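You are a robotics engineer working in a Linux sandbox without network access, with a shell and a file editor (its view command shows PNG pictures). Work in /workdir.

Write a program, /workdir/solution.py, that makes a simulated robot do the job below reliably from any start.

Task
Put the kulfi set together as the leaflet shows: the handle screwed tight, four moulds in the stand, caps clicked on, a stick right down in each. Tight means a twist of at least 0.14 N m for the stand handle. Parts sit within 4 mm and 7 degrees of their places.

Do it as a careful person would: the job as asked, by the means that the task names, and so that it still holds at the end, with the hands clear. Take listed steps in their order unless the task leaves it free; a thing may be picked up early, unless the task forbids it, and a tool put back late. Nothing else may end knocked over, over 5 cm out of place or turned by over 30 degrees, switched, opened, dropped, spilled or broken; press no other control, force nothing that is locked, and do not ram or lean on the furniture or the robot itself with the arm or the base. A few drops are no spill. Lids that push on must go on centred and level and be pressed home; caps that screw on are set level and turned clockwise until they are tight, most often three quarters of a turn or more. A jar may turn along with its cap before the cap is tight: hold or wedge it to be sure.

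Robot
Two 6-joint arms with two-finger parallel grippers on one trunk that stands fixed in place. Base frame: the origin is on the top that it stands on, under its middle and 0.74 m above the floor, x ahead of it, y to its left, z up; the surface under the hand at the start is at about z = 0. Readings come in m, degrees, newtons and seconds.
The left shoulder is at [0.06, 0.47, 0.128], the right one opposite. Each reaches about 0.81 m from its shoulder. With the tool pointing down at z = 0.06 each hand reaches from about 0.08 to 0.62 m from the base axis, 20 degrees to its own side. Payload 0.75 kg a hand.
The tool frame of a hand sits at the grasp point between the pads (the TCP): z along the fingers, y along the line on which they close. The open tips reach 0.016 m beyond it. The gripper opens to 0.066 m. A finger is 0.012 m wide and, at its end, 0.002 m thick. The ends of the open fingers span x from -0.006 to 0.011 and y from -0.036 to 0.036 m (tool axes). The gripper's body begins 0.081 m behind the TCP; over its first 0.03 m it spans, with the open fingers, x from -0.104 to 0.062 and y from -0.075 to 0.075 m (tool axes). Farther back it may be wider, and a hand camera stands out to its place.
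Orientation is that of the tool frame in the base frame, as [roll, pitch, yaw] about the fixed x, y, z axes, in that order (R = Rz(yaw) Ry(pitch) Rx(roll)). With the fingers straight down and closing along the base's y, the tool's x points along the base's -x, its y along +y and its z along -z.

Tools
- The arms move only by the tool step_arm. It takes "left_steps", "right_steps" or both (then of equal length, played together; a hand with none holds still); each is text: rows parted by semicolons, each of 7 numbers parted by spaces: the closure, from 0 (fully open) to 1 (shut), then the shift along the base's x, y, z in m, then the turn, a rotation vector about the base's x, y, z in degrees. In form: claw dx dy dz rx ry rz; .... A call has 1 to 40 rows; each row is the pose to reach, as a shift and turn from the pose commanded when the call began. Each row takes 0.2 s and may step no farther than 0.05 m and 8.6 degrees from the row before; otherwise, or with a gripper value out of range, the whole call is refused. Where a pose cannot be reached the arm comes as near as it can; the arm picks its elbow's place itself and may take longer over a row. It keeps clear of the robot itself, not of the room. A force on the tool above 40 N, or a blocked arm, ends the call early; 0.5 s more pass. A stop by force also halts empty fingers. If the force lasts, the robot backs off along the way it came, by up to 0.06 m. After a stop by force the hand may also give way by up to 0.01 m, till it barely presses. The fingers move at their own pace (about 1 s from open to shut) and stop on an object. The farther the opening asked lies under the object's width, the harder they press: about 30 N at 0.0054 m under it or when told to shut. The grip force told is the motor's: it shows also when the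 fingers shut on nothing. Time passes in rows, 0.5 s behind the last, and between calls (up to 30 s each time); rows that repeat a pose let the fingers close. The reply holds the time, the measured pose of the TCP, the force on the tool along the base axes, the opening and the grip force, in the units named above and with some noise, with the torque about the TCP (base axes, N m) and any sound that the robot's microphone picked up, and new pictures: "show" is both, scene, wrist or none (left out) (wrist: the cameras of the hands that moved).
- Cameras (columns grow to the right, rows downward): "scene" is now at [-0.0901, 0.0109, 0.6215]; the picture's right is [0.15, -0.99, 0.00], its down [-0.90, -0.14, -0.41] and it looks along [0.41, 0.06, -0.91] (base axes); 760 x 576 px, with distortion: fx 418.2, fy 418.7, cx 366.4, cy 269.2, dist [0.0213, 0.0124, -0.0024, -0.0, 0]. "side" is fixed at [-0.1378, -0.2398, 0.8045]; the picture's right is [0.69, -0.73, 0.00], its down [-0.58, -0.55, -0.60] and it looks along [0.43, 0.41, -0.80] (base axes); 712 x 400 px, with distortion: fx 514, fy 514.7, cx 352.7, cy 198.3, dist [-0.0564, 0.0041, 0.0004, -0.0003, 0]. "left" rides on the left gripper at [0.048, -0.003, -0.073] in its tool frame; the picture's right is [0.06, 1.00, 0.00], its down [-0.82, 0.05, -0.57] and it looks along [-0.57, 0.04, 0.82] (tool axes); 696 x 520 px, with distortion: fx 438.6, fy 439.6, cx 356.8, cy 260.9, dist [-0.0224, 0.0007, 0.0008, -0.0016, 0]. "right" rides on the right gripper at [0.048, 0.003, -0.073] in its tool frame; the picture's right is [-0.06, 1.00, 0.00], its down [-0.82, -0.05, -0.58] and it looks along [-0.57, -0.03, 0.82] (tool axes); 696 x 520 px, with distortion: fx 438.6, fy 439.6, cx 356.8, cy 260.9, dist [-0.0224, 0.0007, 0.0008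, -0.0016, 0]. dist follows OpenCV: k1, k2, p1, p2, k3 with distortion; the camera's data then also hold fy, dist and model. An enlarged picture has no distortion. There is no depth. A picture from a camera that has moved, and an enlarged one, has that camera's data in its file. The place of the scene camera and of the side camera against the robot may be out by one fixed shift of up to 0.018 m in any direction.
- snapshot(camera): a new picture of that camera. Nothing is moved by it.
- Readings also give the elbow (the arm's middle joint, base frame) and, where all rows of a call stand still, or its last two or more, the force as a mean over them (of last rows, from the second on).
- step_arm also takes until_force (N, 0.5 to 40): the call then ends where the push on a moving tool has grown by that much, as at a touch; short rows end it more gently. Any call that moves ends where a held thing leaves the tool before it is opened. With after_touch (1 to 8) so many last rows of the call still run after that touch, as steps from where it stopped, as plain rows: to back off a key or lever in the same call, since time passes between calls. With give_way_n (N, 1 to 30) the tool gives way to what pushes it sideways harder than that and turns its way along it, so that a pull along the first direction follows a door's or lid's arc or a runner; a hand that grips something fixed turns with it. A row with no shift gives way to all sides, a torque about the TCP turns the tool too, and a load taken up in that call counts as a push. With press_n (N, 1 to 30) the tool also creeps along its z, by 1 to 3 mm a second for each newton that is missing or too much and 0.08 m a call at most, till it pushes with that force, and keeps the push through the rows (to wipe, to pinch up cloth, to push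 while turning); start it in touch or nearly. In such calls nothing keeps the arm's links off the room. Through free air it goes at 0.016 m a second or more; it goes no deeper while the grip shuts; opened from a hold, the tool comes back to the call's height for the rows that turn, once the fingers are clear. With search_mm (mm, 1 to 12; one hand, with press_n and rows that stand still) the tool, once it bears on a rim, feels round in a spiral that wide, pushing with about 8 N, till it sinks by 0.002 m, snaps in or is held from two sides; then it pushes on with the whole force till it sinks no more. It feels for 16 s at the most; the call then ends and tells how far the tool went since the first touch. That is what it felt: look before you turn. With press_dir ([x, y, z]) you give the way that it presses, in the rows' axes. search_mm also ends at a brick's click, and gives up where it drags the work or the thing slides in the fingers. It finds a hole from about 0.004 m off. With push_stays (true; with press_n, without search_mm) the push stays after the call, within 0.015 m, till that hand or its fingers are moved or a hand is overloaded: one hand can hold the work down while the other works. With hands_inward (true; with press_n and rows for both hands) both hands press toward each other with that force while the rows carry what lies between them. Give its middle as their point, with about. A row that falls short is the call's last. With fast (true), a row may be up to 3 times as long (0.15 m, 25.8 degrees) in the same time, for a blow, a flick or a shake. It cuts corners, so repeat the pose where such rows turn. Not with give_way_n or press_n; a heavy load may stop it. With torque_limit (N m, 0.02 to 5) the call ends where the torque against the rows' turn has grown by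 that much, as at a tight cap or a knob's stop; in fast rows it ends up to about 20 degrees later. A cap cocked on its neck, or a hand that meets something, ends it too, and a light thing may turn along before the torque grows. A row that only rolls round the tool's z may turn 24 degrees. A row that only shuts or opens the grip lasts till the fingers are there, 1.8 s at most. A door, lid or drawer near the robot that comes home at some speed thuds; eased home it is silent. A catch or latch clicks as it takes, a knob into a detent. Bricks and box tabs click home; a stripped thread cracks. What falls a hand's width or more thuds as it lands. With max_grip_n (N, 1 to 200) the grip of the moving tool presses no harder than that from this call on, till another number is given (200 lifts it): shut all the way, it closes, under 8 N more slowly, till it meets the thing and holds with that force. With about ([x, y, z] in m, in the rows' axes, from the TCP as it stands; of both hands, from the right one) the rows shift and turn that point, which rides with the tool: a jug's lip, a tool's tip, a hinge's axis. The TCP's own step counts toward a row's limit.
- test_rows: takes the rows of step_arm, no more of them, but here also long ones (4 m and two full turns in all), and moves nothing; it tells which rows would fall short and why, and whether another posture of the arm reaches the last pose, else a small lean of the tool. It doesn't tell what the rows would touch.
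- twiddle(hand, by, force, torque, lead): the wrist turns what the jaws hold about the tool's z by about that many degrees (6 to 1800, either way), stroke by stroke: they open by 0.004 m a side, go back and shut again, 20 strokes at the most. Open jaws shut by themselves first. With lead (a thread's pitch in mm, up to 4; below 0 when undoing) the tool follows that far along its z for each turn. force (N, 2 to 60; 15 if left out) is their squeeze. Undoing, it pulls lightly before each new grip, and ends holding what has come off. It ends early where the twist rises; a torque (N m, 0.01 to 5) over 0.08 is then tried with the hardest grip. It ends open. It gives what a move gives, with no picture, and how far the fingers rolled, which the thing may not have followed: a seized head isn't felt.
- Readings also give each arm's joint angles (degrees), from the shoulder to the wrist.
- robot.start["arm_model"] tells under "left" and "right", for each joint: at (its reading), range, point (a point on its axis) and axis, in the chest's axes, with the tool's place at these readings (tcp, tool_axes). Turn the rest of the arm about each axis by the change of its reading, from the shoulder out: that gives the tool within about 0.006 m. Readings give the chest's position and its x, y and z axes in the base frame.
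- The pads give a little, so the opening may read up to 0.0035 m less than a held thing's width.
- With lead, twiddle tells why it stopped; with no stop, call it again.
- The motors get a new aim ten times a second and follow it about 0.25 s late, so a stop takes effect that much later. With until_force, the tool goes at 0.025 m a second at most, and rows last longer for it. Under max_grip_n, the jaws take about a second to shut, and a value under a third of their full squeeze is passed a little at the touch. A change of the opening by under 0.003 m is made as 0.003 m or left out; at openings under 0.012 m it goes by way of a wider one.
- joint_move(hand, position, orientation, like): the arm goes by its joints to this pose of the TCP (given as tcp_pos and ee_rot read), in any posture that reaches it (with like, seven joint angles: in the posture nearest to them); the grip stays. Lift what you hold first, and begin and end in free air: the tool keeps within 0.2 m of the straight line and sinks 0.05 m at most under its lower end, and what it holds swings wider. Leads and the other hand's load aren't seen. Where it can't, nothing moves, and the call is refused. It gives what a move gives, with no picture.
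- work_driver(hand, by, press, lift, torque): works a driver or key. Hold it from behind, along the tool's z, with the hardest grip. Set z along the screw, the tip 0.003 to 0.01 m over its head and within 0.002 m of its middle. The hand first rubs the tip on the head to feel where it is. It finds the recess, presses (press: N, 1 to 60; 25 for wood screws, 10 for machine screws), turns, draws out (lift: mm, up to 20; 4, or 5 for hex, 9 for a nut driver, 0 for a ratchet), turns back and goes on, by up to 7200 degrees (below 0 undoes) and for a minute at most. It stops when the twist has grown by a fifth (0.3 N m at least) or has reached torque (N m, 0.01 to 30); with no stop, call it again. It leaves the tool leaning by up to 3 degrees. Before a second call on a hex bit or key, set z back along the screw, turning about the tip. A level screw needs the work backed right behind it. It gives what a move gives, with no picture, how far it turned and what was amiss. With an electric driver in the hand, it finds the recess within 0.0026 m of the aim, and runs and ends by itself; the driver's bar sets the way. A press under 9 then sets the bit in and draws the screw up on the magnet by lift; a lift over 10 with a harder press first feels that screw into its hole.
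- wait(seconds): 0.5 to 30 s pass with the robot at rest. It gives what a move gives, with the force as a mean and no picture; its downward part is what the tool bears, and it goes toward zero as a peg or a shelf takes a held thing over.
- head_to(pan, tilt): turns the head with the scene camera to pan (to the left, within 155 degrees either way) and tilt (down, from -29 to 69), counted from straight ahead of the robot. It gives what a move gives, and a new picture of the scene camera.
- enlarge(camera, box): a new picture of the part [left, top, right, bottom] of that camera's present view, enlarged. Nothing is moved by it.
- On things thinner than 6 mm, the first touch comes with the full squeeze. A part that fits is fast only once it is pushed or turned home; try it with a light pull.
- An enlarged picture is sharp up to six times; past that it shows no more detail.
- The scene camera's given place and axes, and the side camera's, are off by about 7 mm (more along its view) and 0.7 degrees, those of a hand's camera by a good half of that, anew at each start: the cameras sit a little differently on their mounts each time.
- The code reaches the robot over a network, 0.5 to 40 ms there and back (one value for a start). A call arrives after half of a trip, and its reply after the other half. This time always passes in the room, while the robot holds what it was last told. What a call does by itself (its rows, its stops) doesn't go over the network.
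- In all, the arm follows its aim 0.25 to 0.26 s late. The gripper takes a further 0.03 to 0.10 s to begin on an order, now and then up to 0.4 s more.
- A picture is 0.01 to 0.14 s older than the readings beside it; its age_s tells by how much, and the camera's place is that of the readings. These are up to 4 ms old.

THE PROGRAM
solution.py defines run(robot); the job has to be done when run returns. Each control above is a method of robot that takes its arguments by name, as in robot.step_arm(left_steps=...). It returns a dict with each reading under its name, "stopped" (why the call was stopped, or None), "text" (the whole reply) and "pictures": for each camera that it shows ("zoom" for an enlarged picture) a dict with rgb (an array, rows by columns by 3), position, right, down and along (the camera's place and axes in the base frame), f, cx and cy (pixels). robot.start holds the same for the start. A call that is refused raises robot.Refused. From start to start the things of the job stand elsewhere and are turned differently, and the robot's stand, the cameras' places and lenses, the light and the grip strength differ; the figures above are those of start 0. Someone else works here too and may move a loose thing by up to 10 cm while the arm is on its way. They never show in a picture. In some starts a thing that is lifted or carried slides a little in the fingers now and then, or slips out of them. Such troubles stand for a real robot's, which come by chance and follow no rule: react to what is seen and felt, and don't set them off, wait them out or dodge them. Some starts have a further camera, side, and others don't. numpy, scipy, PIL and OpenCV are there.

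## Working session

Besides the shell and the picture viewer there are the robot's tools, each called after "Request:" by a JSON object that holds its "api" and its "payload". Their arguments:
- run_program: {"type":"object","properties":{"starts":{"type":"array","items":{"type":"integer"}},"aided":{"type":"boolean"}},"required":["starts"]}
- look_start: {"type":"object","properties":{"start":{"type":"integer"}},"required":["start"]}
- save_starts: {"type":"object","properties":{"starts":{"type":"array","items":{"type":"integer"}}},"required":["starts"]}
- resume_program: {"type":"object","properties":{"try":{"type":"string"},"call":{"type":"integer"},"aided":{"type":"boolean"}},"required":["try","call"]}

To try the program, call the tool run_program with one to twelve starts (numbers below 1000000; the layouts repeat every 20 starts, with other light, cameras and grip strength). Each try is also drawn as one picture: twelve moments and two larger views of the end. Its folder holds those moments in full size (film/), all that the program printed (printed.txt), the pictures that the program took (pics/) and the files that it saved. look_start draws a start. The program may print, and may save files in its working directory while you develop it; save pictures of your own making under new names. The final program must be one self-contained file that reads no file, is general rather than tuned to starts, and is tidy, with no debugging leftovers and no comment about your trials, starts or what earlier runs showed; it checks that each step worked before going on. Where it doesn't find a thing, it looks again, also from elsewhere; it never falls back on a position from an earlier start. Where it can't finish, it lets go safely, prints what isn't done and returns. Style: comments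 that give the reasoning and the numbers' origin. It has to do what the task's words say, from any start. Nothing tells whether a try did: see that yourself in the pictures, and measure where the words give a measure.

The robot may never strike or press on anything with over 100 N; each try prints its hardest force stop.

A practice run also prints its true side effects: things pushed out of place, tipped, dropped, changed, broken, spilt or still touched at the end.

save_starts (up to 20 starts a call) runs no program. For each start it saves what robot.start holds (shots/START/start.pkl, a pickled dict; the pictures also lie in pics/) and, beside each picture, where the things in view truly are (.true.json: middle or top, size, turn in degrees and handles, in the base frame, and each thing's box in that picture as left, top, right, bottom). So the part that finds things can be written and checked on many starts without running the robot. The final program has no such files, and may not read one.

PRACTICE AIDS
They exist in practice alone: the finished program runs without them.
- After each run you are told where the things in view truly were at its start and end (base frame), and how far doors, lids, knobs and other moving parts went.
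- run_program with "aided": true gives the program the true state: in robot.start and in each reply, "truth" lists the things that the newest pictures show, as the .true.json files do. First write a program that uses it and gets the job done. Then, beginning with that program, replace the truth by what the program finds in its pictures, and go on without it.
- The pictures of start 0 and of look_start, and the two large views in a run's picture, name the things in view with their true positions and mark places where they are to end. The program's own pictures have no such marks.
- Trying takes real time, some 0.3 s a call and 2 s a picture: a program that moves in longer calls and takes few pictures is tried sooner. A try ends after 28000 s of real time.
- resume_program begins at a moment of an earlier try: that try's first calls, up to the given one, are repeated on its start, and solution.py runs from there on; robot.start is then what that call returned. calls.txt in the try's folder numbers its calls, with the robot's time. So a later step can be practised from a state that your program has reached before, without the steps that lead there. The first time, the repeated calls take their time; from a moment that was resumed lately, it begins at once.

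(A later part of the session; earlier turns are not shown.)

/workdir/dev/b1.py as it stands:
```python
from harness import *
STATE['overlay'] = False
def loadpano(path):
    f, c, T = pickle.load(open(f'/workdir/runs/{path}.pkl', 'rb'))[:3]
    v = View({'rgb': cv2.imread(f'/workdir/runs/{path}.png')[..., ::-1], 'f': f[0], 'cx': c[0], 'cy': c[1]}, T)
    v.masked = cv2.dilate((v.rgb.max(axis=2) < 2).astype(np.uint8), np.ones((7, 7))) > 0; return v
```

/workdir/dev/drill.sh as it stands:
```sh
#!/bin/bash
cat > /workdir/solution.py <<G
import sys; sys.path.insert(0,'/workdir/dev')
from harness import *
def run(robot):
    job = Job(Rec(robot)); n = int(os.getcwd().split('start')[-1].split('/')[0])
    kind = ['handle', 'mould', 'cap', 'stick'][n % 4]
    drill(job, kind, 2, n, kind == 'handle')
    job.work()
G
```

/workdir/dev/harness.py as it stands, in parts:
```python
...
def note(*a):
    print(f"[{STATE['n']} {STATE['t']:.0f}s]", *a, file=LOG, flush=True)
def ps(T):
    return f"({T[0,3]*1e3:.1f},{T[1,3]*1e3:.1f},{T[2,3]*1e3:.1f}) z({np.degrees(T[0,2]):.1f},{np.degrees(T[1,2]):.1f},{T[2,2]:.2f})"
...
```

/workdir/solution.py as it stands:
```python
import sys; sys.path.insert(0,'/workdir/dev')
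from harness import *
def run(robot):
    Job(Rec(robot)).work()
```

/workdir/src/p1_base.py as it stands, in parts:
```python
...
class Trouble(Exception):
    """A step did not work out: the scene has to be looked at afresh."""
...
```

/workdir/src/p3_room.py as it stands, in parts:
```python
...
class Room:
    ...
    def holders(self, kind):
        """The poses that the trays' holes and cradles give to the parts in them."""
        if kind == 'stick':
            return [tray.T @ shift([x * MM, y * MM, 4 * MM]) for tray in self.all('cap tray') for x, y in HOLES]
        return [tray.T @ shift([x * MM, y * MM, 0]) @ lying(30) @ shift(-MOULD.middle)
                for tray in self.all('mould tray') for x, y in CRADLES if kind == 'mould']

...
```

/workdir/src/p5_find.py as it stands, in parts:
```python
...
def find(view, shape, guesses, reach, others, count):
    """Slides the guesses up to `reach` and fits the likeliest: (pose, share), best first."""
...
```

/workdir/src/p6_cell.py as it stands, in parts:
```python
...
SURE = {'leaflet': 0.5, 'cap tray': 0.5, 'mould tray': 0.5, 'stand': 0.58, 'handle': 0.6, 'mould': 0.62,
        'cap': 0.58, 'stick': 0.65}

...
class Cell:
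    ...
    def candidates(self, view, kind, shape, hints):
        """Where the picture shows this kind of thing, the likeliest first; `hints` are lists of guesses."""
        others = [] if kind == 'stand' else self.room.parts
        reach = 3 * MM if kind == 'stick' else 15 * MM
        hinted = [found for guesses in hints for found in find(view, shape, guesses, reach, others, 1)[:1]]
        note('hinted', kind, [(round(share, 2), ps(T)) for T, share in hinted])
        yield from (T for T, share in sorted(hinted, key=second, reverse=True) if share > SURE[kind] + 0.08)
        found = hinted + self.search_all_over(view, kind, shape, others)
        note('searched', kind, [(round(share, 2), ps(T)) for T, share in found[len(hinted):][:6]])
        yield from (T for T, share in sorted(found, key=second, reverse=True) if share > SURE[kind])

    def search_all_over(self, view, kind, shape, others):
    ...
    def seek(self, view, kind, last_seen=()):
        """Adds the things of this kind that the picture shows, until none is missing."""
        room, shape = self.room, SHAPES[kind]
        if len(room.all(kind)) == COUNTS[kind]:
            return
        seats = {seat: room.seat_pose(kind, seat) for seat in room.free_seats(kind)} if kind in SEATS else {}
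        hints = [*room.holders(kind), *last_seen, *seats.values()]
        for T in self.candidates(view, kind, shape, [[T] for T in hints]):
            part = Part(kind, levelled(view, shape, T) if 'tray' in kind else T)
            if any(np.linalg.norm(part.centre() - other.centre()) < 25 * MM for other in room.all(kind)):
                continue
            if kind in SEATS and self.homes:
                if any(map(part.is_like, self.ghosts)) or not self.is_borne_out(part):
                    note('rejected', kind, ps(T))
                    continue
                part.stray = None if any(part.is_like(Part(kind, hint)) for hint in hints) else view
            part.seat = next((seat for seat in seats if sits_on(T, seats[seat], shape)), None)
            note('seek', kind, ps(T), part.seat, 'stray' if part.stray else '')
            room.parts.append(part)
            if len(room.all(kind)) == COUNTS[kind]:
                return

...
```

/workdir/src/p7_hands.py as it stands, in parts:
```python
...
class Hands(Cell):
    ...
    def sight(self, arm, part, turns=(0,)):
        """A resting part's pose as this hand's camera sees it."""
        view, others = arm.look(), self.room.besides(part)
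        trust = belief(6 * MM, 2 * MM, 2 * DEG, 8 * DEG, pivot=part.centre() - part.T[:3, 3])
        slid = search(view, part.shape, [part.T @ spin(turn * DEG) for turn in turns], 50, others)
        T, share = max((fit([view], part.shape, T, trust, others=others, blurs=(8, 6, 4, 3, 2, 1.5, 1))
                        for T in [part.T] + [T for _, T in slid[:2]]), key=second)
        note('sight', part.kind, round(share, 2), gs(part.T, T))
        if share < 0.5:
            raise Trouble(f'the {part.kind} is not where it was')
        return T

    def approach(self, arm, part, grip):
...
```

```bash
cd /workdir && python3 - <<'F'
def sub(path, old, new, count=1):
    s = open(path).read(); assert s.count(old) >= 1, (path, old); open(path, 'w').write(s.replace(old, new, count))
sub('src/p6_cell.py', """        reach = 3 * MM if kind == 'stick' else 15 * MM
        hinted = [found for guesses in hints for found in find(view, shape, guesses, reach, others, 1)[:1]]
        note('hinted', kind, [(round(share, 2), ps(T)) for T, share in hinted])
        yield from (T for T, share in sorted(hinted, key=second, reverse=True) if share > SURE[kind] + 0.08)
        found = hinted + self.search_all_over(view, kind, shape, others)
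        note('searched', kind, [(round(share, 2), ps(T)) for T, share in found[len(hinted):][:6]])
        yield from (T for T, share in sorted(found, key=second, reverse=True) if share > SURE[kind])
""", """        hinted = [found for guesses in hints for found in find(view, shape, guesses, 4 * MM, others, 1)[:1]]
        note('hinted', kind, *[f'{share:.2f} {ps(T)}' for T, share in hinted])
        yield from (T for T, share in sorted(hinted, key=second, reverse=True) if share > SURE[kind] + 0.08)
        # A poorer fit has to hold its own against the rest of the picture, though with a head start.
        found = [(T, share + 0.08) for T, share in hinted if share > SURE[kind]]
        found += self.search_all_over(view, kind, shape, others)
        note('searched', kind, *[f'{share:.2f} {ps(T)}' for T, share in found[:6]])
        yield from (T for T, share in sorted(found, key=second, reverse=True) if share > SURE[kind])
""")
sub('src/p6_cell.py', "'cap': 0.58, 'stick': 0.65}", "'cap': 0.58, 'stick': 0.55}")
sub('src/p6_cell.py', "            if kind in SEATS and self.homes:\n", "            if kind in SEATS and (self.homes or room.holders(kind)):\n")
F
cd dev; sed -i 's/3 \* MM if kind == .stick. else 15 \* MM/4 * MM/' h1.py; echo 'for k in sorted(S): print(k, sorted(S[k])[:8] if k[2] else sorted(S[k])[-8:])' >> h1.py; python3 h1.py; cd ..; dev/drill.sh
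```

```text
start105 607 stick True 0.0 [-1.6 -2.9  0. ]mm [-0. -0. -0.]deg 13
start111 67 mould False 0.59 [-1.  -0.3  0.5]mm [ 2.5  2.4 -0.1]deg 0
start113 67 mould False 0.55 [-3.8 -0.7 -0.5]mm [ 0.6 -1.2 -0. ]deg 0
start113 288 mould False 0.61 [-4.  -0.   0.6]mm [0.  2.2 0. ]deg 3
start118 67 mould False 0.56 [-1.1 -0.1  0.6]mm [-2.   2.7 -0.2]deg 0
('cap', 'home', False) [23, 23, 24, 24, 26, 27, 27, 64]
('cap', 'home', True) [74, 74, 75, 76, 76, 76, 76, 76]
('cap', 'seat', False) [33, 35, 36, 37, 39, 39, 48, 48]
('cap', 'seat', True) [73, 73, 73, 74, 74, 74, 75, 75]
('handle', 'home', False) [18, 22, 25, 27, 29, 29, 31, 32]
('handle', 'home', True) [72, 72, 72, 72, 72, 73, 73, 76]
('handle', 'seat', False) [21, 23, 24, 27, 31, 33, 34, 36]
('handle', 'seat', True) [66, 71, 72, 73, 75, 75, 76, 77]
('mould', 'holder', False) [43, 43, 44, 45, 45, 45, 47, 47]
('mould', 'holder', True) [72, 73, 73, 73, 74, 74, 74, 75]
('mould', 'seat', False) [51, 52, 53, 54, 55, 56, 59, 61]
('mould', 'seat', True) [0, 0, 0, 0, 54, 58, 61, 62]
('stick', 'holder', False) [27, 28, 28, 29, 29, 30, 30, 30]
('stick', 'holder', True) [64, 65, 65, 66, 66, 67, 67, 67]
('stick', 'seat', False) [19, 20, 23, 34, 38, 39, 42, 44]
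('stick', 'seat', True) [0, 70, 74, 76, 78, 79, 79, 79]
```

```bash
cd /workdir && python3 - <<'F'
def sub(path, old, new, count=1):
    s = open(path).read(); assert s.count(old) >= 1, (path, old); open(path, 'w').write(s.replace(old, new, count))
sub('src/p7_hands.py', """        if share < 0.5:
            raise Trouble(f'the {part.kind} is not where it was')
""", """        if share < 0.5:
            part.seat = None
            raise Trouble(f'the {part.kind} is not where it was')
""")
F
cd dev && python3 -c "
from b1 import *
print({k: len(v) for k, v in LEANS.items()})"; cat ../solution.py
```

```text
{'handle': 144, 'mould': 120, 'cap': 36, 'stick': 216}
import sys; sys.path.insert(0,'/workdir/dev')
from harness import *
def run(robot):
    job = Job(Rec(robot)); n = int(os.getcwd().split('start')[-1].split('/')[0])
    kind = ['handle', 'mould', 'cap', 'stick'][n % 4]
    drill(job, kind, 2, n, kind == 'handle')
    job.work()
```

Request:
{"api": "run_program", "payload": {"starts": [120,121,122,123,124,125,126,127,128,129,130,131], "aided": true}}

```text
start 120: the program ran to its end; ended at 1364 s after 755 calls; force stops 0; side effects: none; picture: runs/023_start120/film.png
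truly, at the start (base frame, m): kulfi stand middle [0.313, 0.115, 0.032], turned -74.0 degrees; kulfi mould middle [0.246, 0.375, 0.03], turned -90.0 degrees; kulfi stick middle [0.215, -0.18, 0.072], turned -90.0 degrees; kulfi mould middle [0.246, 0.295, 0.03], turned -90.0 degrees; kulfi stick middle [0.259, -0.182, 0.072], turned -90.0 degrees; kulfi mould middle [0.374, 0.375, 0.03], turned -90.0 degrees; kulfi stick middle [0.303, -0.18, 0.072], turned -90.0 degrees; kulfi mould middle [0.374, 0.295, 0.03], turned -90.0 degrees; kulfi stick middle [0.35, -0.18, 0.072], turned -90.0 degrees; mould cap middle [0.217, -0.045, 0.015], turned -90.0 degrees; mould cap middle [0.279, -0.1, 0.015], turned -90.0 degrees; mould cap middle [0.341, -0.045, 0.015], turned -90.0 degrees; mould cap middle [0.403, -0.1, 0.015], turned -90.0 degrees; stand handle middle [0.408, -0.18, 0.065], turned -90.0 degrees; cap tray middle [0.31, -0.115, 0.018], turned -90.0 degrees; mould tray middle [0.31, 0.335, 0.013], turned -90.0 degrees
truly, at the end (base frame, m): kulfi stand middle [0.312, 0.117, 0.032], turned -98.0 degrees; kulfi mould middle [0.353, 0.147, 0.048], turned 166.0 degrees; kulfi stick middle [0.281, 0.157, 0.075], turned -29.0 degrees; kulfi mould middle [0.282, 0.157, 0.048], turned -83.0 degrees; kulfi stick middle [0.353, 0.147, 0.076], turned -114.0 degrees; kulfi mould middle [0.272, 0.087, 0.048], turned -98.0 degrees; kulfi stick middle [0.343, 0.074, 0.076], turned -98.0 degrees; kulfi mould middle [0.343, 0.075, 0.048], turned 15.0 degrees; kulfi stick middle [0.272, 0.086, 0.075], turned -142.0 degrees; mould cap middle [0.282, 0.157, 0.093], turned 14.0 degrees; mould cap middle [0.272, 0.087, 0.093], turned -29.0 degrees; mould cap middle [0.353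, 0.147, 0.093], turned -135.0 degrees; mould cap middle [0.343, 0.075, 0.093], turned -9.0 degrees; stand handle middle [0.312, 0.117, 0.115], turned 26.0 degrees; mould tray middle [0.31, 0.335, 0.013], turned -90.0 degrees; roti cloth middle [0.156, 0.831, 0.013], its own corners [[0.08, 0.836, 0.001], [0.156, 0.878, 0.001], [0.282, 0.882, 0.001], [0.169, 0.78, 0.001]], 30% lying open
Looking again: drill.
Looking again: drill.
Looking again: the cap is not where it was.

start 121: the program ran to its end; ended at 1089 s after 645 calls; force stops 0; side effects: none; picture: runs/023_start121/film.png
truly, at the start (base frame, m): kulfi stand middle [0.315, 0.189, 0.032], turned -89.0 degrees; kulfi mould middle [0.246, 0.425, 0.03], turned -90.0 degrees; kulfi stick middle [0.212, -0.13, 0.072], turned -89.0 degrees; kulfi mould middle [0.246, 0.345, 0.03], turned -90.0 degrees; kulfi stick middle [0.256, -0.131, 0.072], turned -89.0 degrees; kulfi mould middle [0.374, 0.425, 0.03], turned -90.0 degrees; kulfi stick middle [0.3, -0.129, 0.072], turned -89.0 degrees; kulfi mould middle [0.374, 0.345, 0.03], turned -90.0 degrees; kulfi stick middle [0.347, -0.129, 0.072], turned -89.0 degrees; mould cap middle [0.212, 0.005, 0.015], turned -89.0 degrees; mould cap middle [0.275, -0.049, 0.015], turned -89.0 degrees; mould cap middle [0.336, 0.006, 0.015], turned -89.0 degrees; mould cap middle [0.399, -0.048, 0.015], turned -89.0 degrees; stand handle middle [0.405, -0.128, 0.065], turned -89.0 degrees; cap tray middle [0.306, -0.064, 0.018], turned -89.0 degrees; kulfi leaflet middle [0.568, 0.081, 0.133], turned -93.0 degrees
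truly, at the end (base frame, m): kulfi stand middle [0.308, 0.194, 0.032], turned -121.0 degrees; kulfi mould middle [0.357, 0.204, 0.048], turned 153.0 degrees; kulfi stick middle [0.259, 0.181, 0.076], turned 20.0 degrees; kulfi mould middle [0.296, 0.242, 0.048], turned 158.0 degrees; kulfi stick middle [0.296, 0.243, 0.075], turned -138.0 degrees; kulfi mould middle [0.321, 0.145, 0.048], turned -56.0 degrees; kulfi stick middle [0.357, 0.205, 0.075], turned -151.0 degrees; kulfi mould middle [0.259, 0.181, 0.048], turned -88.0 degrees; kulfi stick middle [0.321, 0.144, 0.076], turned -94.0 degrees; mould cap middle [0.321, 0.145, 0.093], turned 120.0 degrees; mould cap middle [0.296, 0.242, 0.093], turned -147.0 degrees; mould cap middle [0.259, 0.181, 0.093], turned 23.0 degrees; mould cap middle [0.357, 0.204, 0.093], turned 163.0 degrees; stand handle middle [0.308, 0.194, 0.115], turned 28.0 degrees; mould tray middle [0.31, 0.385, 0.013], turned -90.0 degrees
Looking again: drill.
Looking again: drill.

start 122: the program ran to its end; ended at 1200 s after 687 calls; force stops 0; side effects: none; picture: runs/023_start122/film.png
truly, at the start (base frame, m): kulfi stand middle [0.355, -0.046, 0.032], turned -87.0 degrees; kulfi mould middle [0.296, 0.225, 0.03], turned -90.0 degrees; kulfi stick middle [0.265, -0.33, 0.072], turned -90.0 degrees; kulfi mould middle [0.296, 0.145, 0.03], turned -90.0 degrees; kulfi stick middle [0.309, -0.332, 0.072], turned -90.0 degrees; kulfi mould middle [0.424, 0.225, 0.03], turned -90.0 degrees; kulfi stick middle [0.353, -0.33, 0.072], turned -90.0 degrees; kulfi mould middle [0.424, 0.145, 0.03], turned -90.0 degrees; kulfi stick middle [0.4, -0.33, 0.072], turned -90.0 degrees; mould cap middle [0.267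, -0.195, 0.015], turned -90.0 degrees; mould cap middle [0.329, -0.25, 0.015], turned -90.0 degrees; mould cap middle [0.391, -0.195, 0.015], turned -90.0 degrees; mould cap middle [0.453, -0.25, 0.015], turned -90.0 degrees; stand handle middle [0.458, -0.33, 0.065], turned -90.0 degrees; cap tray middle [0.36, -0.265, 0.018], turned -90.0 degrees; mould tray middle [0.36, 0.185, 0.013], turned -90.0 degrees
truly, at the end (base frame, m): kulfi stand middle [0.355, -0.049, 0.032], turned -108.0 degrees; kulfi mould middle [0.331, -0.003, 0.048], turned 162.0 degrees; kulfi stick middle [0.401, -0.027, 0.076], turned 63.0 degrees; kulfi mould middle [0.401, -0.026, 0.048], turned 147.0 degrees; kulfi stick middle [0.331, -0.004, 0.076], turned -163.0 degrees; kulfi mould middle [0.309, -0.073, 0.048], turned -129.0 degrees; kulfi stick middle [0.309, -0.073, 0.076], turned -168.0 degrees; kulfi mould middle [0.378, -0.094, 0.048], turned 4.0 degrees; kulfi stick middle [0.378, -0.094, 0.076], turned -75.0 degrees; mould cap middle [0.378, -0.094, 0.093], turned -138.0 degrees; mould cap middle [0.401, -0.026, 0.093], turned -96.0 degrees; mould cap middle [0.331, -0.003, 0.093], turned 123.0 degrees; mould cap middle [0.309, -0.073, 0.093], turned -38.0 degrees; stand handle middle [0.355, -0.049, 0.115], turned 42.0 degrees; roti cloth middle [0.206, 0.681, 0.013], its own corners [[0.13, 0.686, 0.001], [0.206, 0.728, 0.001], [0.332, 0.732, 0.001], [0.219, 0.63, 0.001]], 30% lying open; cap tray middle [0.359, -0.265, 0.018], turned -90.0 degrees
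Looking again: drill.
Looking again: drill.

start 123: the program ran to its end; ended at 1435 s after 792 calls; force stops 0; side effects: none; picture: runs/023_start123/film.png
truly, at the start (base frame, m): kulfi stand middle [0.301, 0.069, 0.032], turned -103.0 degrees; kulfi mould middle [0.246, 0.325, 0.03], turned -90.0 degrees; kulfi stick middle [0.215, -0.23, 0.072], turned -90.0 degrees; kulfi mould middle [0.246, 0.245, 0.03], turned -90.0 degrees; kulfi stick middle [0.26, -0.232, 0.072], turned -90.0 degrees; kulfi mould middle [0.374, 0.325, 0.03], turned -90.0 degrees; kulfi stick middle [0.303, -0.23, 0.072], turned -90.0 degrees; kulfi mould middle [0.374, 0.245, 0.03], turned -90.0 degrees; kulfi stick middle [0.35, -0.23, 0.072], turned -90.0 degrees; mould cap middle [0.217, -0.095, 0.015], turned -90.0 degrees; mould cap middle [0.279, -0.15, 0.015], turned -90.0 degrees; mould cap middle [0.341, -0.095, 0.015], turned -90.0 degrees; mould cap middle [0.403, -0.15, 0.015], turned -90.0 degrees; stand handle middle [0.408, -0.23, 0.065], turned -90.0 degrees; cap tray middle [0.31, -0.165, 0.018], turned -90.0 degrees; mould tray middle [0.31, 0.285, 0.013], turned -90.0 degrees
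truly, at the end (base frame, m): kulfi stand middle [0.302, 0.074, 0.032], turned -124.0 degrees; kulfi mould middle [0.252, 0.066, 0.048], turned -97.0 degrees; kulfi stick middle [0.293, 0.124, 0.076], turned -103.0 degrees; kulfi mould middle [0.292, 0.124, 0.048], turned 155.0 degrees; kulfi stick middle [0.252, 0.065, 0.076], turned -174.0 degrees; kulfi mould middle [0.353, 0.084, 0.048], turned 146.0 degrees; kulfi stick middle [0.31, 0.024, 0.076], turned -82.0 degrees; kulfi mould middle [0.31, 0.023, 0.048], turned -51.0 degrees; kulfi stick middle [0.352, 0.083, 0.076], turned -24.0 degrees; mould cap middle [0.292, 0.124, 0.093], turned -154.0 degrees; mould cap middle [0.353, 0.084, 0.093], turned -164.0 degrees; mould cap middle [0.31, 0.023, 0.093], turned -133.0 degrees; mould cap middle [0.252, 0.066, 0.093], turned -44.0 degrees; stand handle middle [0.302, 0.074, 0.115], turned -44.0 degrees; mould tray middle [0.31, 0.285, 0.013], turned -90.0 degrees; roti cloth middle [0.156, 0.781, 0.013], its own corners [[0.08, 0.786, 0.001], [0.156, 0.828, 0.001], [0.282, 0.832, 0.001], [0.169, 0.731, 0.001]], 30% lying open
Looking again: drill.
Looking again: drill.
Looking again: the stick is not where it was.
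Looking again: the fingers closed to 0 mm on the stick.
Looking again: the fingers closed to 0 mm on the stick.
Looking again: the fingers closed to 0 mm on the stick.

start 124: the program ran to its end; ended at 1199 s after 662 calls; force stops 0; side effects: none; picture: runs/023_start124/film.png
truly, at the start (base frame, m): kulfi stand middle [0.311, 0.063, 0.032], turned -169.0 degrees; kulfi mould middle [0.246, 0.325, 0.03], turned -90.0 degrees; kulfi stick middle [0.215, -0.23, 0.072], turned -90.0 degrees; kulfi mould middle [0.246, 0.245, 0.03], turned -90.0 degrees; kulfi stick middle [0.26, -0.232, 0.072], turned -90.0 degrees; kulfi mould middle [0.374, 0.325, 0.03], turned -90.0 degrees; kulfi stick middle [0.303, -0.23, 0.072], turned -90.0 degrees; kulfi mould middle [0.374, 0.245, 0.03], turned -90.0 degrees; kulfi stick middle [0.35, -0.23, 0.072], turned -90.0 degrees; mould cap middle [0.217, -0.095, 0.015], turned -90.0 degrees; mould cap middle [0.279, -0.15, 0.015], turned -90.0 degrees; mould cap middle [0.341, -0.095, 0.015], turned -90.0 degrees; mould cap middle [0.403, -0.15, 0.015], turned -90.0 degrees; stand handle middle [0.408, -0.23, 0.065], turned -90.0 degrees; cap tray middle [0.31, -0.165, 0.018], turned -90.0 degrees; mould tray middle [0.31, 0.285, 0.013], turned -90.0 degrees
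truly, at the end (base frame, m): kulfi stand middle [0.309, 0.062, 0.032], turned 171.0 degrees; kulfi mould middle [0.35, 0.093, 0.048], turned 163.0 degrees; kulfi stick middle [0.35, 0.094, 0.076], turned -116.0 degrees; kulfi mould middle [0.279, 0.104, 0.048], turned -99.0 degrees; kulfi stick middle [0.279, 0.104, 0.076], turned -172.0 degrees; kulfi mould middle [0.268, 0.033, 0.048], turned -108.0 degrees; kulfi stick middle [0.268, 0.032, 0.076], turned 179.0 degrees; kulfi mould middle [0.338, 0.02, 0.048], turned 23.0 degrees; kulfi stick middle [0.337, 0.02, 0.076], turned -87.0 degrees; mould cap middle [0.279, 0.104, 0.093], turned -84.0 degrees; mould cap middle [0.35, 0.093, 0.093], turned -139.0 degrees; mould cap middle [0.268, 0.033, 0.093], turned -169.0 degrees; mould cap middle [0.338, 0.02, 0.093], turned 50.0 degrees; stand handle middle [0.309, 0.062, 0.115], turned 110.0 degrees; mould tray middle [0.31, 0.285, 0.013], turned -90.0 degrees; cap tray middle [0.31, -0.165, 0.018], turned -90.0 degrees

start 125: the program ran to its end; ended at 1189 s after 672 calls; force stops 0; side effects: none; picture: runs/023_start125/film.png
truly, at the start (base frame, m): kulfi stand middle [0.358, 0.186, 0.032], turned -89.0 degrees; kulfi mould middle [0.296, 0.425, 0.03], turned -90.0 degrees; kulfi stick middle [0.265, -0.13, 0.072], turned -90.0 degrees; kulfi mould middle [0.296, 0.345, 0.03], turned -90.0 degrees; kulfi stick middle [0.31, -0.132, 0.072], turned -90.0 degrees; kulfi mould middle [0.424, 0.425, 0.03], turned -90.0 degrees; kulfi stick middle [0.353, -0.13, 0.072], turned -90.0 degrees; kulfi mould middle [0.424, 0.345, 0.03], turned -90.0 degrees; kulfi stick middle [0.4, -0.13, 0.072], turned -90.0 degrees; mould cap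 middle [0.267, 0.005, 0.015], turned -90.0 degrees; mould cap middle [0.329, -0.05, 0.015], turned -90.0 degrees; mould cap middle [0.391, 0.005, 0.015], turned -90.0 degrees; mould cap middle [0.453, -0.05, 0.015], turned -90.0 degrees; stand handle middle [0.458, -0.13, 0.065], turned -90.0 degrees; cap tray middle [0.36, -0.065, 0.018], turned -90.0 degrees; mould tray middle [0.36, 0.385, 0.013], turned -90.0 degrees
truly, at the end (base frame, m): kulfi stand middle [0.35, 0.193, 0.032], turned -108.0 degrees; kulfi mould middle [0.395, 0.216, 0.048], turned 162.0 degrees; kulfi stick middle [0.304, 0.17, 0.076], turned -38.0 degrees; kulfi mould middle [0.304, 0.17, 0.048], turned 79.0 degrees; kulfi stick middle [0.327, 0.238, 0.076], turned -135.0 degrees; kulfi mould middle [0.372, 0.147, 0.048], turned -22.0 degrees; kulfi stick middle [0.395, 0.216, 0.076], turned -156.0 degrees; kulfi mould middle [0.327, 0.238, 0.048], turned 161.0 degrees; kulfi stick middle [0.373, 0.147, 0.076], turned -87.0 degrees; mould cap middle [0.304, 0.17, 0.093], turned 53.0 degrees; mould cap middle [0.327, 0.238, 0.093], turned -130.0 degrees; mould cap middle [0.395, 0.216, 0.094], turned -130.0 degrees; mould cap middle [0.372, 0.147, 0.093], turned 3.0 degrees; stand handle middle [0.35, 0.193, 0.115], turned -167.0 degrees; mould tray middle [0.36, 0.385, 0.013], turned -90.0 degrees
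Looking again: drill.
Looking again: drill.
Looking again: the mould sits askew.

start 126: the program ran to its end; ended at 1243 s after 684 calls; force stops 0; side effects: none; picture: runs/023_start126/film.png
truly, at the start (base frame, m): kulfi stand middle [0.32, 0.051, 0.032], turned -95.0 degrees; kulfi mould middle [0.246, 0.325, 0.03], turned -90.0 degrees; kulfi stick middle [0.215, -0.23, 0.072], turned -90.0 degrees; kulfi mould middle [0.246, 0.245, 0.03], turned -90.0 degrees; kulfi stick middle [0.26, -0.232, 0.072], turned -90.0 degrees; kulfi mould middle [0.374, 0.325, 0.03], turned -90.0 degrees; kulfi stick middle [0.303, -0.23, 0.072], turned -90.0 degrees; kulfi mould middle [0.374, 0.245, 0.03], turned -90.0 degrees; kulfi stick middle [0.35, -0.23, 0.072], turned -90.0 degrees; mould cap middle [0.217, -0.095, 0.015], turned -90.0 degrees; mould cap middle [0.279, -0.15, 0.015], turned -90.0 degrees; mould cap middle [0.341, -0.095, 0.015], turned -90.0 degrees; mould cap middle [0.403, -0.15, 0.015], turned -90.0 degrees; stand handle middle [0.408, -0.23, 0.065], turned -90.0 degrees; cap tray middle [0.31, -0.165, 0.018], turned -90.0 degrees; kulfi leaflet middle [0.564, -0.084, 0.133], turned -90.0 degrees
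truly, at the end (base frame, m): kulfi stand middle [0.324, 0.047, 0.032], turned -113.0 degrees; kulfi mould middle [0.305, 0.094, 0.048], turned 158.0 degrees; kulfi stick middle [0.371, 0.066, 0.076], turned -112.0 degrees; kulfi mould middle [0.372, 0.066, 0.048], turned 158.0 degrees; kulfi stick middle [0.305, 0.094, 0.076], turned -173.0 degrees; kulfi mould middle [0.277, 0.027, 0.048], turned -113.0 degrees; kulfi stick middle [0.276, 0.027, 0.076], turned 176.0 degrees; kulfi mould middle [0.344, -0.001, 0.048], turned 34.0 degrees; kulfi stick middle [0.344, -0.001, 0.076], turned -82.0 degrees; mould cap middle [0.305, 0.094, 0.093], turned -143.0 degrees; mould cap middle [0.372, 0.066, 0.093], turned -154.0 degrees; mould cap middle [0.277, 0.027, 0.093], turned 173.0 degrees; mould cap middle [0.344, -0.001, 0.093], turned 38.0 degrees; stand handle middle [0.324, 0.047, 0.115], turned -43.0 degrees; mould tray middle [0.31, 0.285, 0.013], turned -90.0 degrees; roti cloth middle [0.156, 0.781, 0.013], its own corners [[0.08, 0.786, 0.001], [0.156, 0.828, 0.001], [0.282, 0.832, 0.001], [0.169, 0.731, 0.001]], 30% lying open
Looking again: drill.
Looking again: drill.

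start 127: the program did not end by itself; ended at 849 s after 468 calls; force stops 0; side effects: kulfi cap0 is still touched; picture: runs/023_start127/film.png
truly, at the start (base frame, m): kulfi stand middle [0.366, 0.058, 0.032], turned -99.0 degrees; kulfi mould middle [0.296, 0.325, 0.03], turned -90.0 degrees; kulfi stick middle [0.265, -0.23, 0.072], turned -90.0 degrees; kulfi mould middle [0.296, 0.245, 0.03], turned -90.0 degrees; kulfi stick middle [0.31, -0.232, 0.072], turned -90.0 degrees; kulfi mould middle [0.424, 0.325, 0.03], turned -90.0 degrees; kulfi stick middle [0.353, -0.23, 0.072], turned -90.0 degrees; kulfi mould middle [0.424, 0.245, 0.03], turned -90.0 degrees; kulfi stick middle [0.4, -0.23, 0.072], turned -90.0 degrees; mould cap middle [0.267, -0.095, 0.015], turned -90.0 degrees; mould cap middle [0.329, -0.15, 0.015], turned -90.0 degrees; mould cap middle [0.391, -0.095, 0.015], turned -90.0 degrees; mould cap middle [0.453, -0.15, 0.015], turned -90.0 degrees; stand handle middle [0.458, -0.23, 0.065], turned -90.0 degrees; cap tray middle [0.36, -0.165, 0.018], turned -90.0 degrees; mould tray middle [0.36, 0.285, 0.013], turned -90.0 degrees
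truly, at the end (base frame, m): kulfi stand middle [0.362, 0.059, 0.032], turned -118.0 degrees; kulfi mould middle [0.312, 0.044, 0.048], turned -107.0 degrees; kulfi stick middle [0.265, -0.23, 0.072], turned -90.0 degrees; kulfi mould middle [0.347, 0.109, 0.048], turned 171.0 degrees; kulfi stick middle [0.31, -0.232, 0.072], turned -90.0 degrees; kulfi mould middle [0.411, 0.076, 0.048], turned 152.0 degrees; kulfi stick middle [0.353, -0.23, 0.072], turned -90.0 degrees; kulfi mould middle [0.378, 0.011, 0.048], turned -56.0 degrees; kulfi stick middle [0.4, -0.23, 0.072], turned -90.0 degrees; mould cap middle [0.378, 0.011, 0.094], turned -126.0 degrees; mould cap middle [0.329, -0.15, 0.015], turned -90.0 degrees; mould cap middle [0.391, -0.095, 0.015], turned -90.0 degrees; mould cap middle [0.312, 0.044, 0.093], turned -48.0 degrees; stand handle middle [0.362, 0.059, 0.115], turned -97.0 degrees; cap tray middle [0.36, -0.165, 0.018], turned -90.0 degrees; kulfi leaflet middle [0.627, 0.036, 0.133], turned -90.0 degrees
Looking again: the mould is not where it was.
Looking again: what looked like a mould is none.
Looking again: the mould is not where it was.

start 128: the program ran to its end; ended at 1131 s after 387 calls; force stops 0; side effects: none; picture: runs/023_start128/film.png
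truly, at the start (base frame, m): kulfi stand middle [0.26, 0.037, 0.032], turned -90.0 degrees; kulfi mould middle [0.196, 0.275, 0.03], turned -90.0 degrees; kulfi stick middle [0.159, -0.291, 0.072], turned -86.0 degrees; kulfi mould middle [0.196, 0.195, 0.03], turned -90.0 degrees; kulfi stick middle [0.203, -0.289, 0.072], turned -85.0 degrees; kulfi mould middle [0.324, 0.275, 0.03], turned -90.0 degrees; kulfi stick middle [0.246, -0.284, 0.072], turned -86.0 degrees; kulfi mould middle [0.324, 0.195, 0.03], turned -90.0 degrees; kulfi stick middle [0.293, -0.28, 0.072], turned -86.0 degrees; mould cap middle [0.15, -0.156, 0.015], turned -86.0 degrees; mould cap middle [0.216, -0.206, 0.015], turned -86.0 degrees; mould cap middle [0.274, -0.146, 0.015], turned -86.0 degrees; mould cap middle [0.34, -0.196, 0.015], turned -86.0 degrees; stand handle middle [0.351, -0.275, 0.065], turned -86.0 degrees; kulfi leaflet middle [0.513, -0.124, 0.133], turned -91.0 degrees; cap tray middle [0.248, -0.218, 0.018], turned -86.0 degrees
truly, at the end (base frame, m): kulfi stand middle [0.26, 0.037, 0.032], turned -90.0 degrees; kulfi mould middle [0.196, 0.275, 0.03], turned -90.0 degrees; kulfi stick middle [0.158, -0.291, 0.072], turned -86.0 degrees; kulfi mould middle [0.196, 0.195, 0.03], turned -90.0 degrees; kulfi stick middle [0.203, -0.287, 0.072], turned -86.0 degrees; kulfi mould middle [0.324, 0.275, 0.03], turned -90.0 degrees; kulfi stick middle [0.246, -0.284, 0.072], turned -86.0 degrees; kulfi mould middle [0.324, 0.195, 0.03], turned -90.0 degrees; kulfi stick middle [0.293, -0.28, 0.072], turned -86.0 degrees; mould cap middle [0.15, -0.156, 0.015], turned -86.0 degrees; mould cap middle [0.216, -0.206, 0.015], turned -86.0 degrees; mould cap middle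 [0.274, -0.146, 0.015], turned -86.0 degrees; mould cap middle [0.34, -0.196, 0.015], turned -86.0 degrees; stand handle middle [0.357, -0.273, 0.065], turned -88.0 degrees; roti cloth middle [0.106, 0.731, 0.013], its own corners [[0.03, 0.736, 0.001], [0.106, 0.778, 0.001], [0.232, 0.782, 0.001], [0.119, 0.68, 0.001]], 30% lying open; cap tray middle [0.248, -0.219, 0.018], turned -86.0 degrees
Looking again: drill.
Looking again: no hand can bring a handle to the stand.
Looking again: the handle is not where it was.
Looking again: a handle is nowhere to be seen.
Looking again: the handle is not where it was.
Looking again: a handle is nowhere to be seen.
Looking again: the handle is not where it was.
Looking again: a handle is nowhere to be seen.
Looking again: the handle is not where it was.
Looking again: a handle is nowhere to be seen.
Looking again: no hand can bring a handle to the stand.
Not done: 1 x handle, 4 x mould, 4 x cap, 4 x stick

start 129: the program ran to its end; ended at 1177 s after 655 calls; force stops 0; side effects: none; picture: runs/023_start129/film.png
truly, at the start (base frame, m): kulfi stand middle [0.364, 0.1, 0.032], turned -88.0 degrees; kulfi mould middle [0.298, 0.374, 0.03], turned -102.0 degrees; kulfi stick middle [0.265, -0.18, 0.072], turned -90.0 degrees; kulfi mould middle [0.281, 0.296, 0.03], turned -102.0 degrees; kulfi stick middle [0.309, -0.182, 0.072], turned -90.0 degrees; kulfi mould middle [0.423, 0.348, 0.03], turned -102.0 degrees; kulfi stick middle [0.353, -0.18, 0.072], turned -90.0 degrees; kulfi mould middle [0.406, 0.269, 0.03], turned -102.0 degrees; kulfi stick middle [0.4, -0.18, 0.072], turned -90.0 degrees; mould cap middle [0.267, -0.045, 0.015], turned -90.0 degrees; mould cap middle [0.329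, -0.1, 0.015], turned -90.0 degrees; mould cap middle [0.391, -0.045, 0.015], turned -90.0 degrees; mould cap middle [0.453, -0.1, 0.015], turned -90.0 degrees; stand handle middle [0.458, -0.18, 0.065], turned -90.0 degrees; cap tray middle [0.36, -0.115, 0.018], turned -90.0 degrees; mould tray middle [0.352, 0.322, 0.013], turned -102.0 degrees
truly, at the end (base frame, m): kulfi stand middle [0.355, 0.106, 0.032], turned -105.0 degrees; kulfi mould middle [0.399, 0.132, 0.048], turned 154.0 degrees; kulfi stick middle [0.33, 0.151, 0.076], turned -4.0 degrees; kulfi mould middle [0.311, 0.082, 0.048], turned -99.0 degrees; kulfi stick middle [0.399, 0.133, 0.076], turned -135.0 degrees; kulfi mould middle [0.33, 0.15, 0.048], turned 174.0 degrees; kulfi stick middle [0.38, 0.061, 0.076], turned -92.0 degrees; kulfi mould middle [0.38, 0.062, 0.048], turned -13.0 degrees; kulfi stick middle [0.311, 0.081, 0.076], turned -147.0 degrees; mould cap middle [0.33, 0.15, 0.093], turned -134.0 degrees; mould cap middle [0.311, 0.082, 0.094], turned -41.0 degrees; mould cap middle [0.399, 0.132, 0.093], turned -146.0 degrees; mould cap middle [0.38, 0.062, 0.093], turned 10.0 degrees; stand handle middle [0.355, 0.106, 0.115], turned -36.0 degrees; mould tray middle [0.352, 0.322, 0.013], turned -102.0 degrees; roti cloth middle [0.206, 0.831, 0.013], its own corners [[0.13, 0.836, 0.001], [0.206, 0.878, 0.001], [0.332, 0.882, 0.001], [0.219, 0.78, 0.001]], 30% lying open
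Looking again: drill.

start 130: the program ran to its end; ended at 1273 s after 700 calls; force stops 0; side effects: none; picture: runs/023_start130/film.png
truly, at the start (base frame, m): kulfi stand middle [0.308, 0.046, 0.032], turned -87.0 degrees; kulfi mould middle [0.246, 0.325, 0.03], turned -90.0 degrees; kulfi stick middle [0.215, -0.23, 0.072], turned -90.0 degrees; kulfi mould middle [0.246, 0.245, 0.03], turned -90.0 degrees; kulfi stick middle [0.259, -0.232, 0.072], turned -90.0 degrees; kulfi mould middle [0.374, 0.325, 0.03], turned -90.0 degrees; kulfi stick middle [0.303, -0.23, 0.072], turned -90.0 degrees; kulfi mould middle [0.374, 0.245, 0.03], turned -90.0 degrees; kulfi stick middle [0.35, -0.23, 0.072], turned -90.0 degrees; mould cap middle [0.217, -0.095, 0.015], turned -90.0 degrees; mould cap middle [0.279, -0.15, 0.015], turned -90.0 degrees; mould cap middle [0.341, -0.095, 0.015], turned -90.0 degrees; mould cap middle [0.403, -0.15, 0.015], turned -90.0 degrees; stand handle middle [0.408, -0.23, 0.065], turned -90.0 degrees; cap tray middle [0.31, -0.165, 0.018], turned -90.0 degrees; kulfi leaflet middle [0.573, -0.112, 0.133], turned -90.0 degrees
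truly, at the end (base frame, m): kulfi stand middle [0.302, 0.048, 0.032], turned -115.0 degrees; kulfi mould middle [0.35, 0.067, 0.048], turned 156.0 degrees; kulfi stick middle [0.35, 0.067, 0.076], turned 43.0 degrees; kulfi mould middle [0.284, 0.097, 0.048], turned 154.0 degrees; kulfi stick middle [0.284, 0.096, 0.076], turned -177.0 degrees; kulfi mould middle [0.254, 0.031, 0.048], turned -114.0 degrees; kulfi stick middle [0.254, 0.031, 0.076], turned -108.0 degrees; kulfi mould middle [0.32, 0.001, 0.048], turned 119.0 degrees; kulfi stick middle [0.32, 0.001, 0.076], turned -78.0 degrees; mould cap middle [0.284, 0.097, 0.093], turned -156.0 degrees; mould cap middle [0.35, 0.067, 0.093], turned -56.0 degrees; mould cap middle [0.253, 0.031, 0.094], turned 173.0 degrees; mould cap middle [0.32, 0.001, 0.093], turned 24.0 degrees; stand handle middle [0.302, 0.048, 0.115], turned -45.0 degrees; mould tray middle [0.31, 0.285, 0.013], turned -90.0 degrees; roti cloth middle [0.156, 0.781, 0.013], its own corners [[0.08, 0.786, 0.001], [0.156, 0.828, 0.001], [0.282, 0.832, 0.001], [0.169, 0.73, 0.001]], 30% lying open
Looking again: drill.
Looking again: drill.

start 131: the program ran to its end; ended at 1369 s after 749 calls; force stops 0; side effects: none; picture: runs/023_start131/film.png
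truly, at the start (base frame, m): kulfi stand middle [0.36, -0.056, 0.032], turned -90.0 degrees; kulfi mould middle [0.292, 0.217, 0.03], turned -95.0 degrees; kulfi stick middle [0.265, -0.33, 0.072], turned -90.0 degrees; kulfi mould middle [0.285, 0.137, 0.03], turned -95.0 degrees; kulfi stick middle [0.31, -0.332, 0.072], turned -90.0 degrees; kulfi mould middle [0.42, 0.206, 0.03], turned -95.0 degrees; kulfi stick middle [0.353, -0.33, 0.072], turned -90.0 degrees; kulfi mould middle [0.412, 0.126, 0.03], turned -95.0 degrees; kulfi stick middle [0.4, -0.33, 0.072], turned -90.0 degrees; mould cap middle [0.267, -0.195, 0.015], turned -90.0 degrees; mould cap middle [0.329, -0.25, 0.015], turned -90.0 degrees; mould cap middle [0.391, -0.195, 0.015], turned -90.0 degrees; mould cap middle [0.453, -0.25, 0.015], turned -90.0 degrees; stand handle middle [0.458, -0.33, 0.065], turned -90.0 degrees; mould tray middle [0.352, 0.171, 0.013], turned -95.0 degrees; kulfi leaflet middle [0.613, -0.099, 0.133], turned -91.0 degrees
truly, at the end (base frame, m): kulfi stand middle [0.355, -0.065, 0.032], turned 171.0 degrees; kulfi mould middle [0.326, -0.022, 0.048], turned 170.0 degrees; kulfi stick middle [0.265, -0.33, 0.072], turned -90.0 degrees; kulfi mould middle [0.396, -0.035, 0.048], turned 149.0 degrees; kulfi stick middle [0.31, -0.332, 0.072], turned -90.0 degrees; kulfi mould middle [0.384, -0.107, 0.048], turned 8.0 degrees; kulfi stick middle [0.353, -0.33, 0.072], turned -90.0 degrees; kulfi mould middle [0.313, -0.094, 0.048], turned -56.0 degrees; kulfi stick middle [0.459, -0.313, 0.012], turned 65.0 degrees; mould cap middle [0.396, -0.035, 0.093], turned -148.0 degrees; mould cap middle [0.326, -0.022, 0.093], turned -58.0 degrees; mould cap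 middle [0.313, -0.094, 0.093], turned 159.0 degrees; mould cap middle [0.384, -0.107, 0.093], turned 51.0 degrees; stand handle middle [0.355, -0.065, 0.115], turned 121.0 degrees; roti cloth middle [0.206, 0.681, 0.013], its own corners [[0.13, 0.686, 0.001], [0.206, 0.728, 0.001], [0.332, 0.732, 0.001], [0.219, 0.631, 0.001]], 30% lying open; cap tray middle [0.36, -0.265, 0.018], turned -90.0 degrees
Looking again: drill.
Looking again: the fingers closed to 0 mm on the stick.
Looking again: the fingers closed to 0 mm on the stick.
Looking again: the fingers closed to 0 mm on the stick.
Looking again: the fingers closed to 0 mm on the stick.
Looking again: the fingers closed to 0 mm on the stick.
Looking again: the fingers closed to 0 mm on the stick.
Looking again: the fingers closed to 0 mm on the stick.
Looking again: the right hand cannot get at the stick.
Looking again: the right hand cannot get at the stick.
Not done: 4 x stick
```

```bash
cd /workdir; cat runs/023_start127/printed.txt; tail -5 runs/023_start127/detail.txt | cut -c1-200; ls -la --time-style=full-iso runs/023_start*/log.txt | cut -c24-; grep -n "TROUBLE\|examined\|DROP\|DEAF\|pull\|rejected\|stray\|PLAN" runs/023_start127/log.txt | cut -c1-200 | tail -14; tail -22 runs/023_start127/log.txt | cut -c1-200
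```

```text
Looking again: the mould is not where it was.
Looking again: what looked like a mould is none.
Looking again: the mould is not where it was.
464 845.0 step_arm {'right_steps': 4}  [0.3762, 0.0041, 0.1332] [-6.7, -9.5, -1.6] [-0.11, 0.09, 0.07] 0.0268 []
465 845.0 snapshot {'camera': 'right'}  
466 846.7 step_arm {'right_steps': 4}  [0.3748, 0.0117, 0.1223] [-6.5, -9.3, -0.6] [-0.1, 0.08, 0.11] 0.0268 []
467 847.8 step_arm {'right_steps': 3}  [0.3759, 0.0149, 0.1169] [-6.5, -9.2, -0.5] [-0.09, 0.14, -0.05] 0.0268 []
468 849.1 step_arm {'right_steps': 3}  [0.3756, 0.0144, 0.1142] [1.4, 1.4, 9.5] [0.06, 0.02, -0.12] 0.0268 []
t 47417 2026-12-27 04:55:26.156274435 +0000 runs/023_start120/log.txt
t 37983 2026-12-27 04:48:34.860257087 +0000 runs/023_start121/log.txt
t 38873 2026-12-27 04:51:17.236263936 +0000 runs/023_start122/log.txt
t 51791 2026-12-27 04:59:25.848284545 +0000 runs/023_start123/log.txt
t 33155 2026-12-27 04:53:09.720268680 +0000 runs/023_start124/log.txt
t 40414 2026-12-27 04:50:52.540262894 +0000 runs/023_start125/log.txt
t 38982 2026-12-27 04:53:28.880269488 +0000 runs/023_start126/log.txt
t 35378 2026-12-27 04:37:45.256009148 +0000 runs/023_start127/log.txt
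t 59140 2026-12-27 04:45:46.828250000 +0000 runs/023_start128/log.txt
t 35165 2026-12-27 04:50:19.984261521 +0000 runs/023_start129/log.txt
t 39470 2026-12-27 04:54:07.028271097 +0000 runs/023_start130/log.txt
t 52993 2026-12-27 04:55:48.352275371 +0000 runs/023_start131/log.txt
184:[318 558s] TROUBLE the mould is not where it was
198:[327 566s] seek mould (251.5,60.0,76.9) z(36.8,15.8,-0.72) None stray
211:[332 584s] examined mould 0.52 (251.5,60.0,76.9) z(36.8,15.8,-0.72) (254.9,40.8,62.7) z(41.5,36.0,-0.28) [0.2867 0.0684 0.0502]
213:[333 584s] TROUBLE what looked like a mould is none
227:[342 594s] seek mould (311.1,118.3,12.0) z(5.9,-56.7,0.11) None stray
240:[347 611s] examined mould 0.57 (311.1,118.3,12.0) z(5.9,-56.7,0.11) (313.2,108.6,9.4) z(-18.2,-39.7,0.65) [0.2992 0.0781 0.0378]
243:[348 611s] PLAN mould 8.7 (313.2,108.6,9.4) z(-18.2,-39.7,0.65) left 60 (120.0,0.0,0.0) z(0.0,0.0,1.00)
245:[351 634s] TROUBLE the mould is not where it was
259:[360 642s] rejected mould (316.6,101.4,9.0) z(-20.9,-38.3,0.65)
260:[360 642s] seek mould (165.0,70.2,11.2) z(33.4,-46.0,0.12) None stray
273:[365 663s] examined mould 0.78 (165.0,70.2,11.2) z(33.4,-46.0,0.12) (163.7,68.8,11.5) z(36.1,-43.9,0.13) [0.1914 0.0351 0.0173]
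276:[366 663s] PLAN mould 1.2 (163.7,68.8,11.5) z(36.1,-43.9,0.13) right 45 3
314:[402 726s] PLAN cap 2.0 (449.7,-148.2,4.7) z(-2.3,0.6,1.00) right 35 1
333:[438 794s] PLAN cap 2.1 (263.9,-93.5,4.4) z(-1.3,0.4,1.00) right 35 2
[423 764s] checkpoint 423
[428 782s] sight cap 0.75 [-0.9 -0.8  2. ]mm [-0.2  0.2  0. ]deg
[430 783s] sight cap 0.74 [-0.1  0.5 -0.4]mm [ 0.2  0.2 -0. ]deg
[433 788s] press 12 [-0.8  0.2  1. ]mm [-0.3  0.3  0.2]deg None [] [-0.2, -1.1, 10.8]
[434 789s] press 16 [-1.1  0.9  0.7]mm [-0.2  0.5  0.5]deg None [] [-1.3, 2.8, 11.8]
[435 791s] press 20 [-1.3  1.1  0.5]mm [-0.2  0.6  0.6]deg None [] [0.7, 0.6, 15.9]
[436 792s] press 24 [-1.1  1.4 -0.4]mm [-0.3  0.8  1. ]deg None ['heard: snap'] [0.7, -1.9, 18.0]
[438 794s] checkpoint 438
[438 794s] PLAN cap 2.1 (263.9,-93.5,4.4) z(-1.3,0.4,1.00) right 35 2
[443 815s] sight cap 0.78 [-0.3 -0.4 -1.7]mm [ 0.3  1.3 -0. ]deg
[445 817s] sight cap 0.77 [-0.   0.5  0.3]mm [0.3 0.1 0. ]deg
[448 822s] gripped cap 0.0458 [-1.8  1.  -1.2]mm [ 0.3  0.4 -0. ]deg
[450 823s] in hand cap 0.82 [-0.6  0.  -0.1]mm [ 0.1  0.3 -0.1]deg 0.0458
[452 827s] in hand cap 0.82 [ 0.   0.1 -0.1]mm [-0.1 -0.1  0.1]deg 0.0458
[453 827s] sight mould 0.75 [ 0.4 -0.2 -0.5]mm [-0. -0.  0.]deg
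[455 831s] down 3 [-0.7  0.6  0.6]mm [-0.3 -0.2  0.1]deg
[457 833s] landed [-0.3 -0.1  1.9]mm [-0.4 -0.6  0.6]deg
[460 837s] sight cap 0.79 [ 0.3 -0.2  0.4]mm [0.2 0.4 0. ]deg
[460 837s] placed [ 0.3 -0.4  2.3]mm [  0.1  -0.3 -99.9]deg
[460 837s] checkpoint 460
[463 842s] sight cap 0.77 [ 0.7 -0.   1.3]mm [-0.1  0.  -0.1]deg
[465 845s] sight cap 0.75 [ 0.3  0.3 -0.5]mm [0.  0.1 0. ]deg
```

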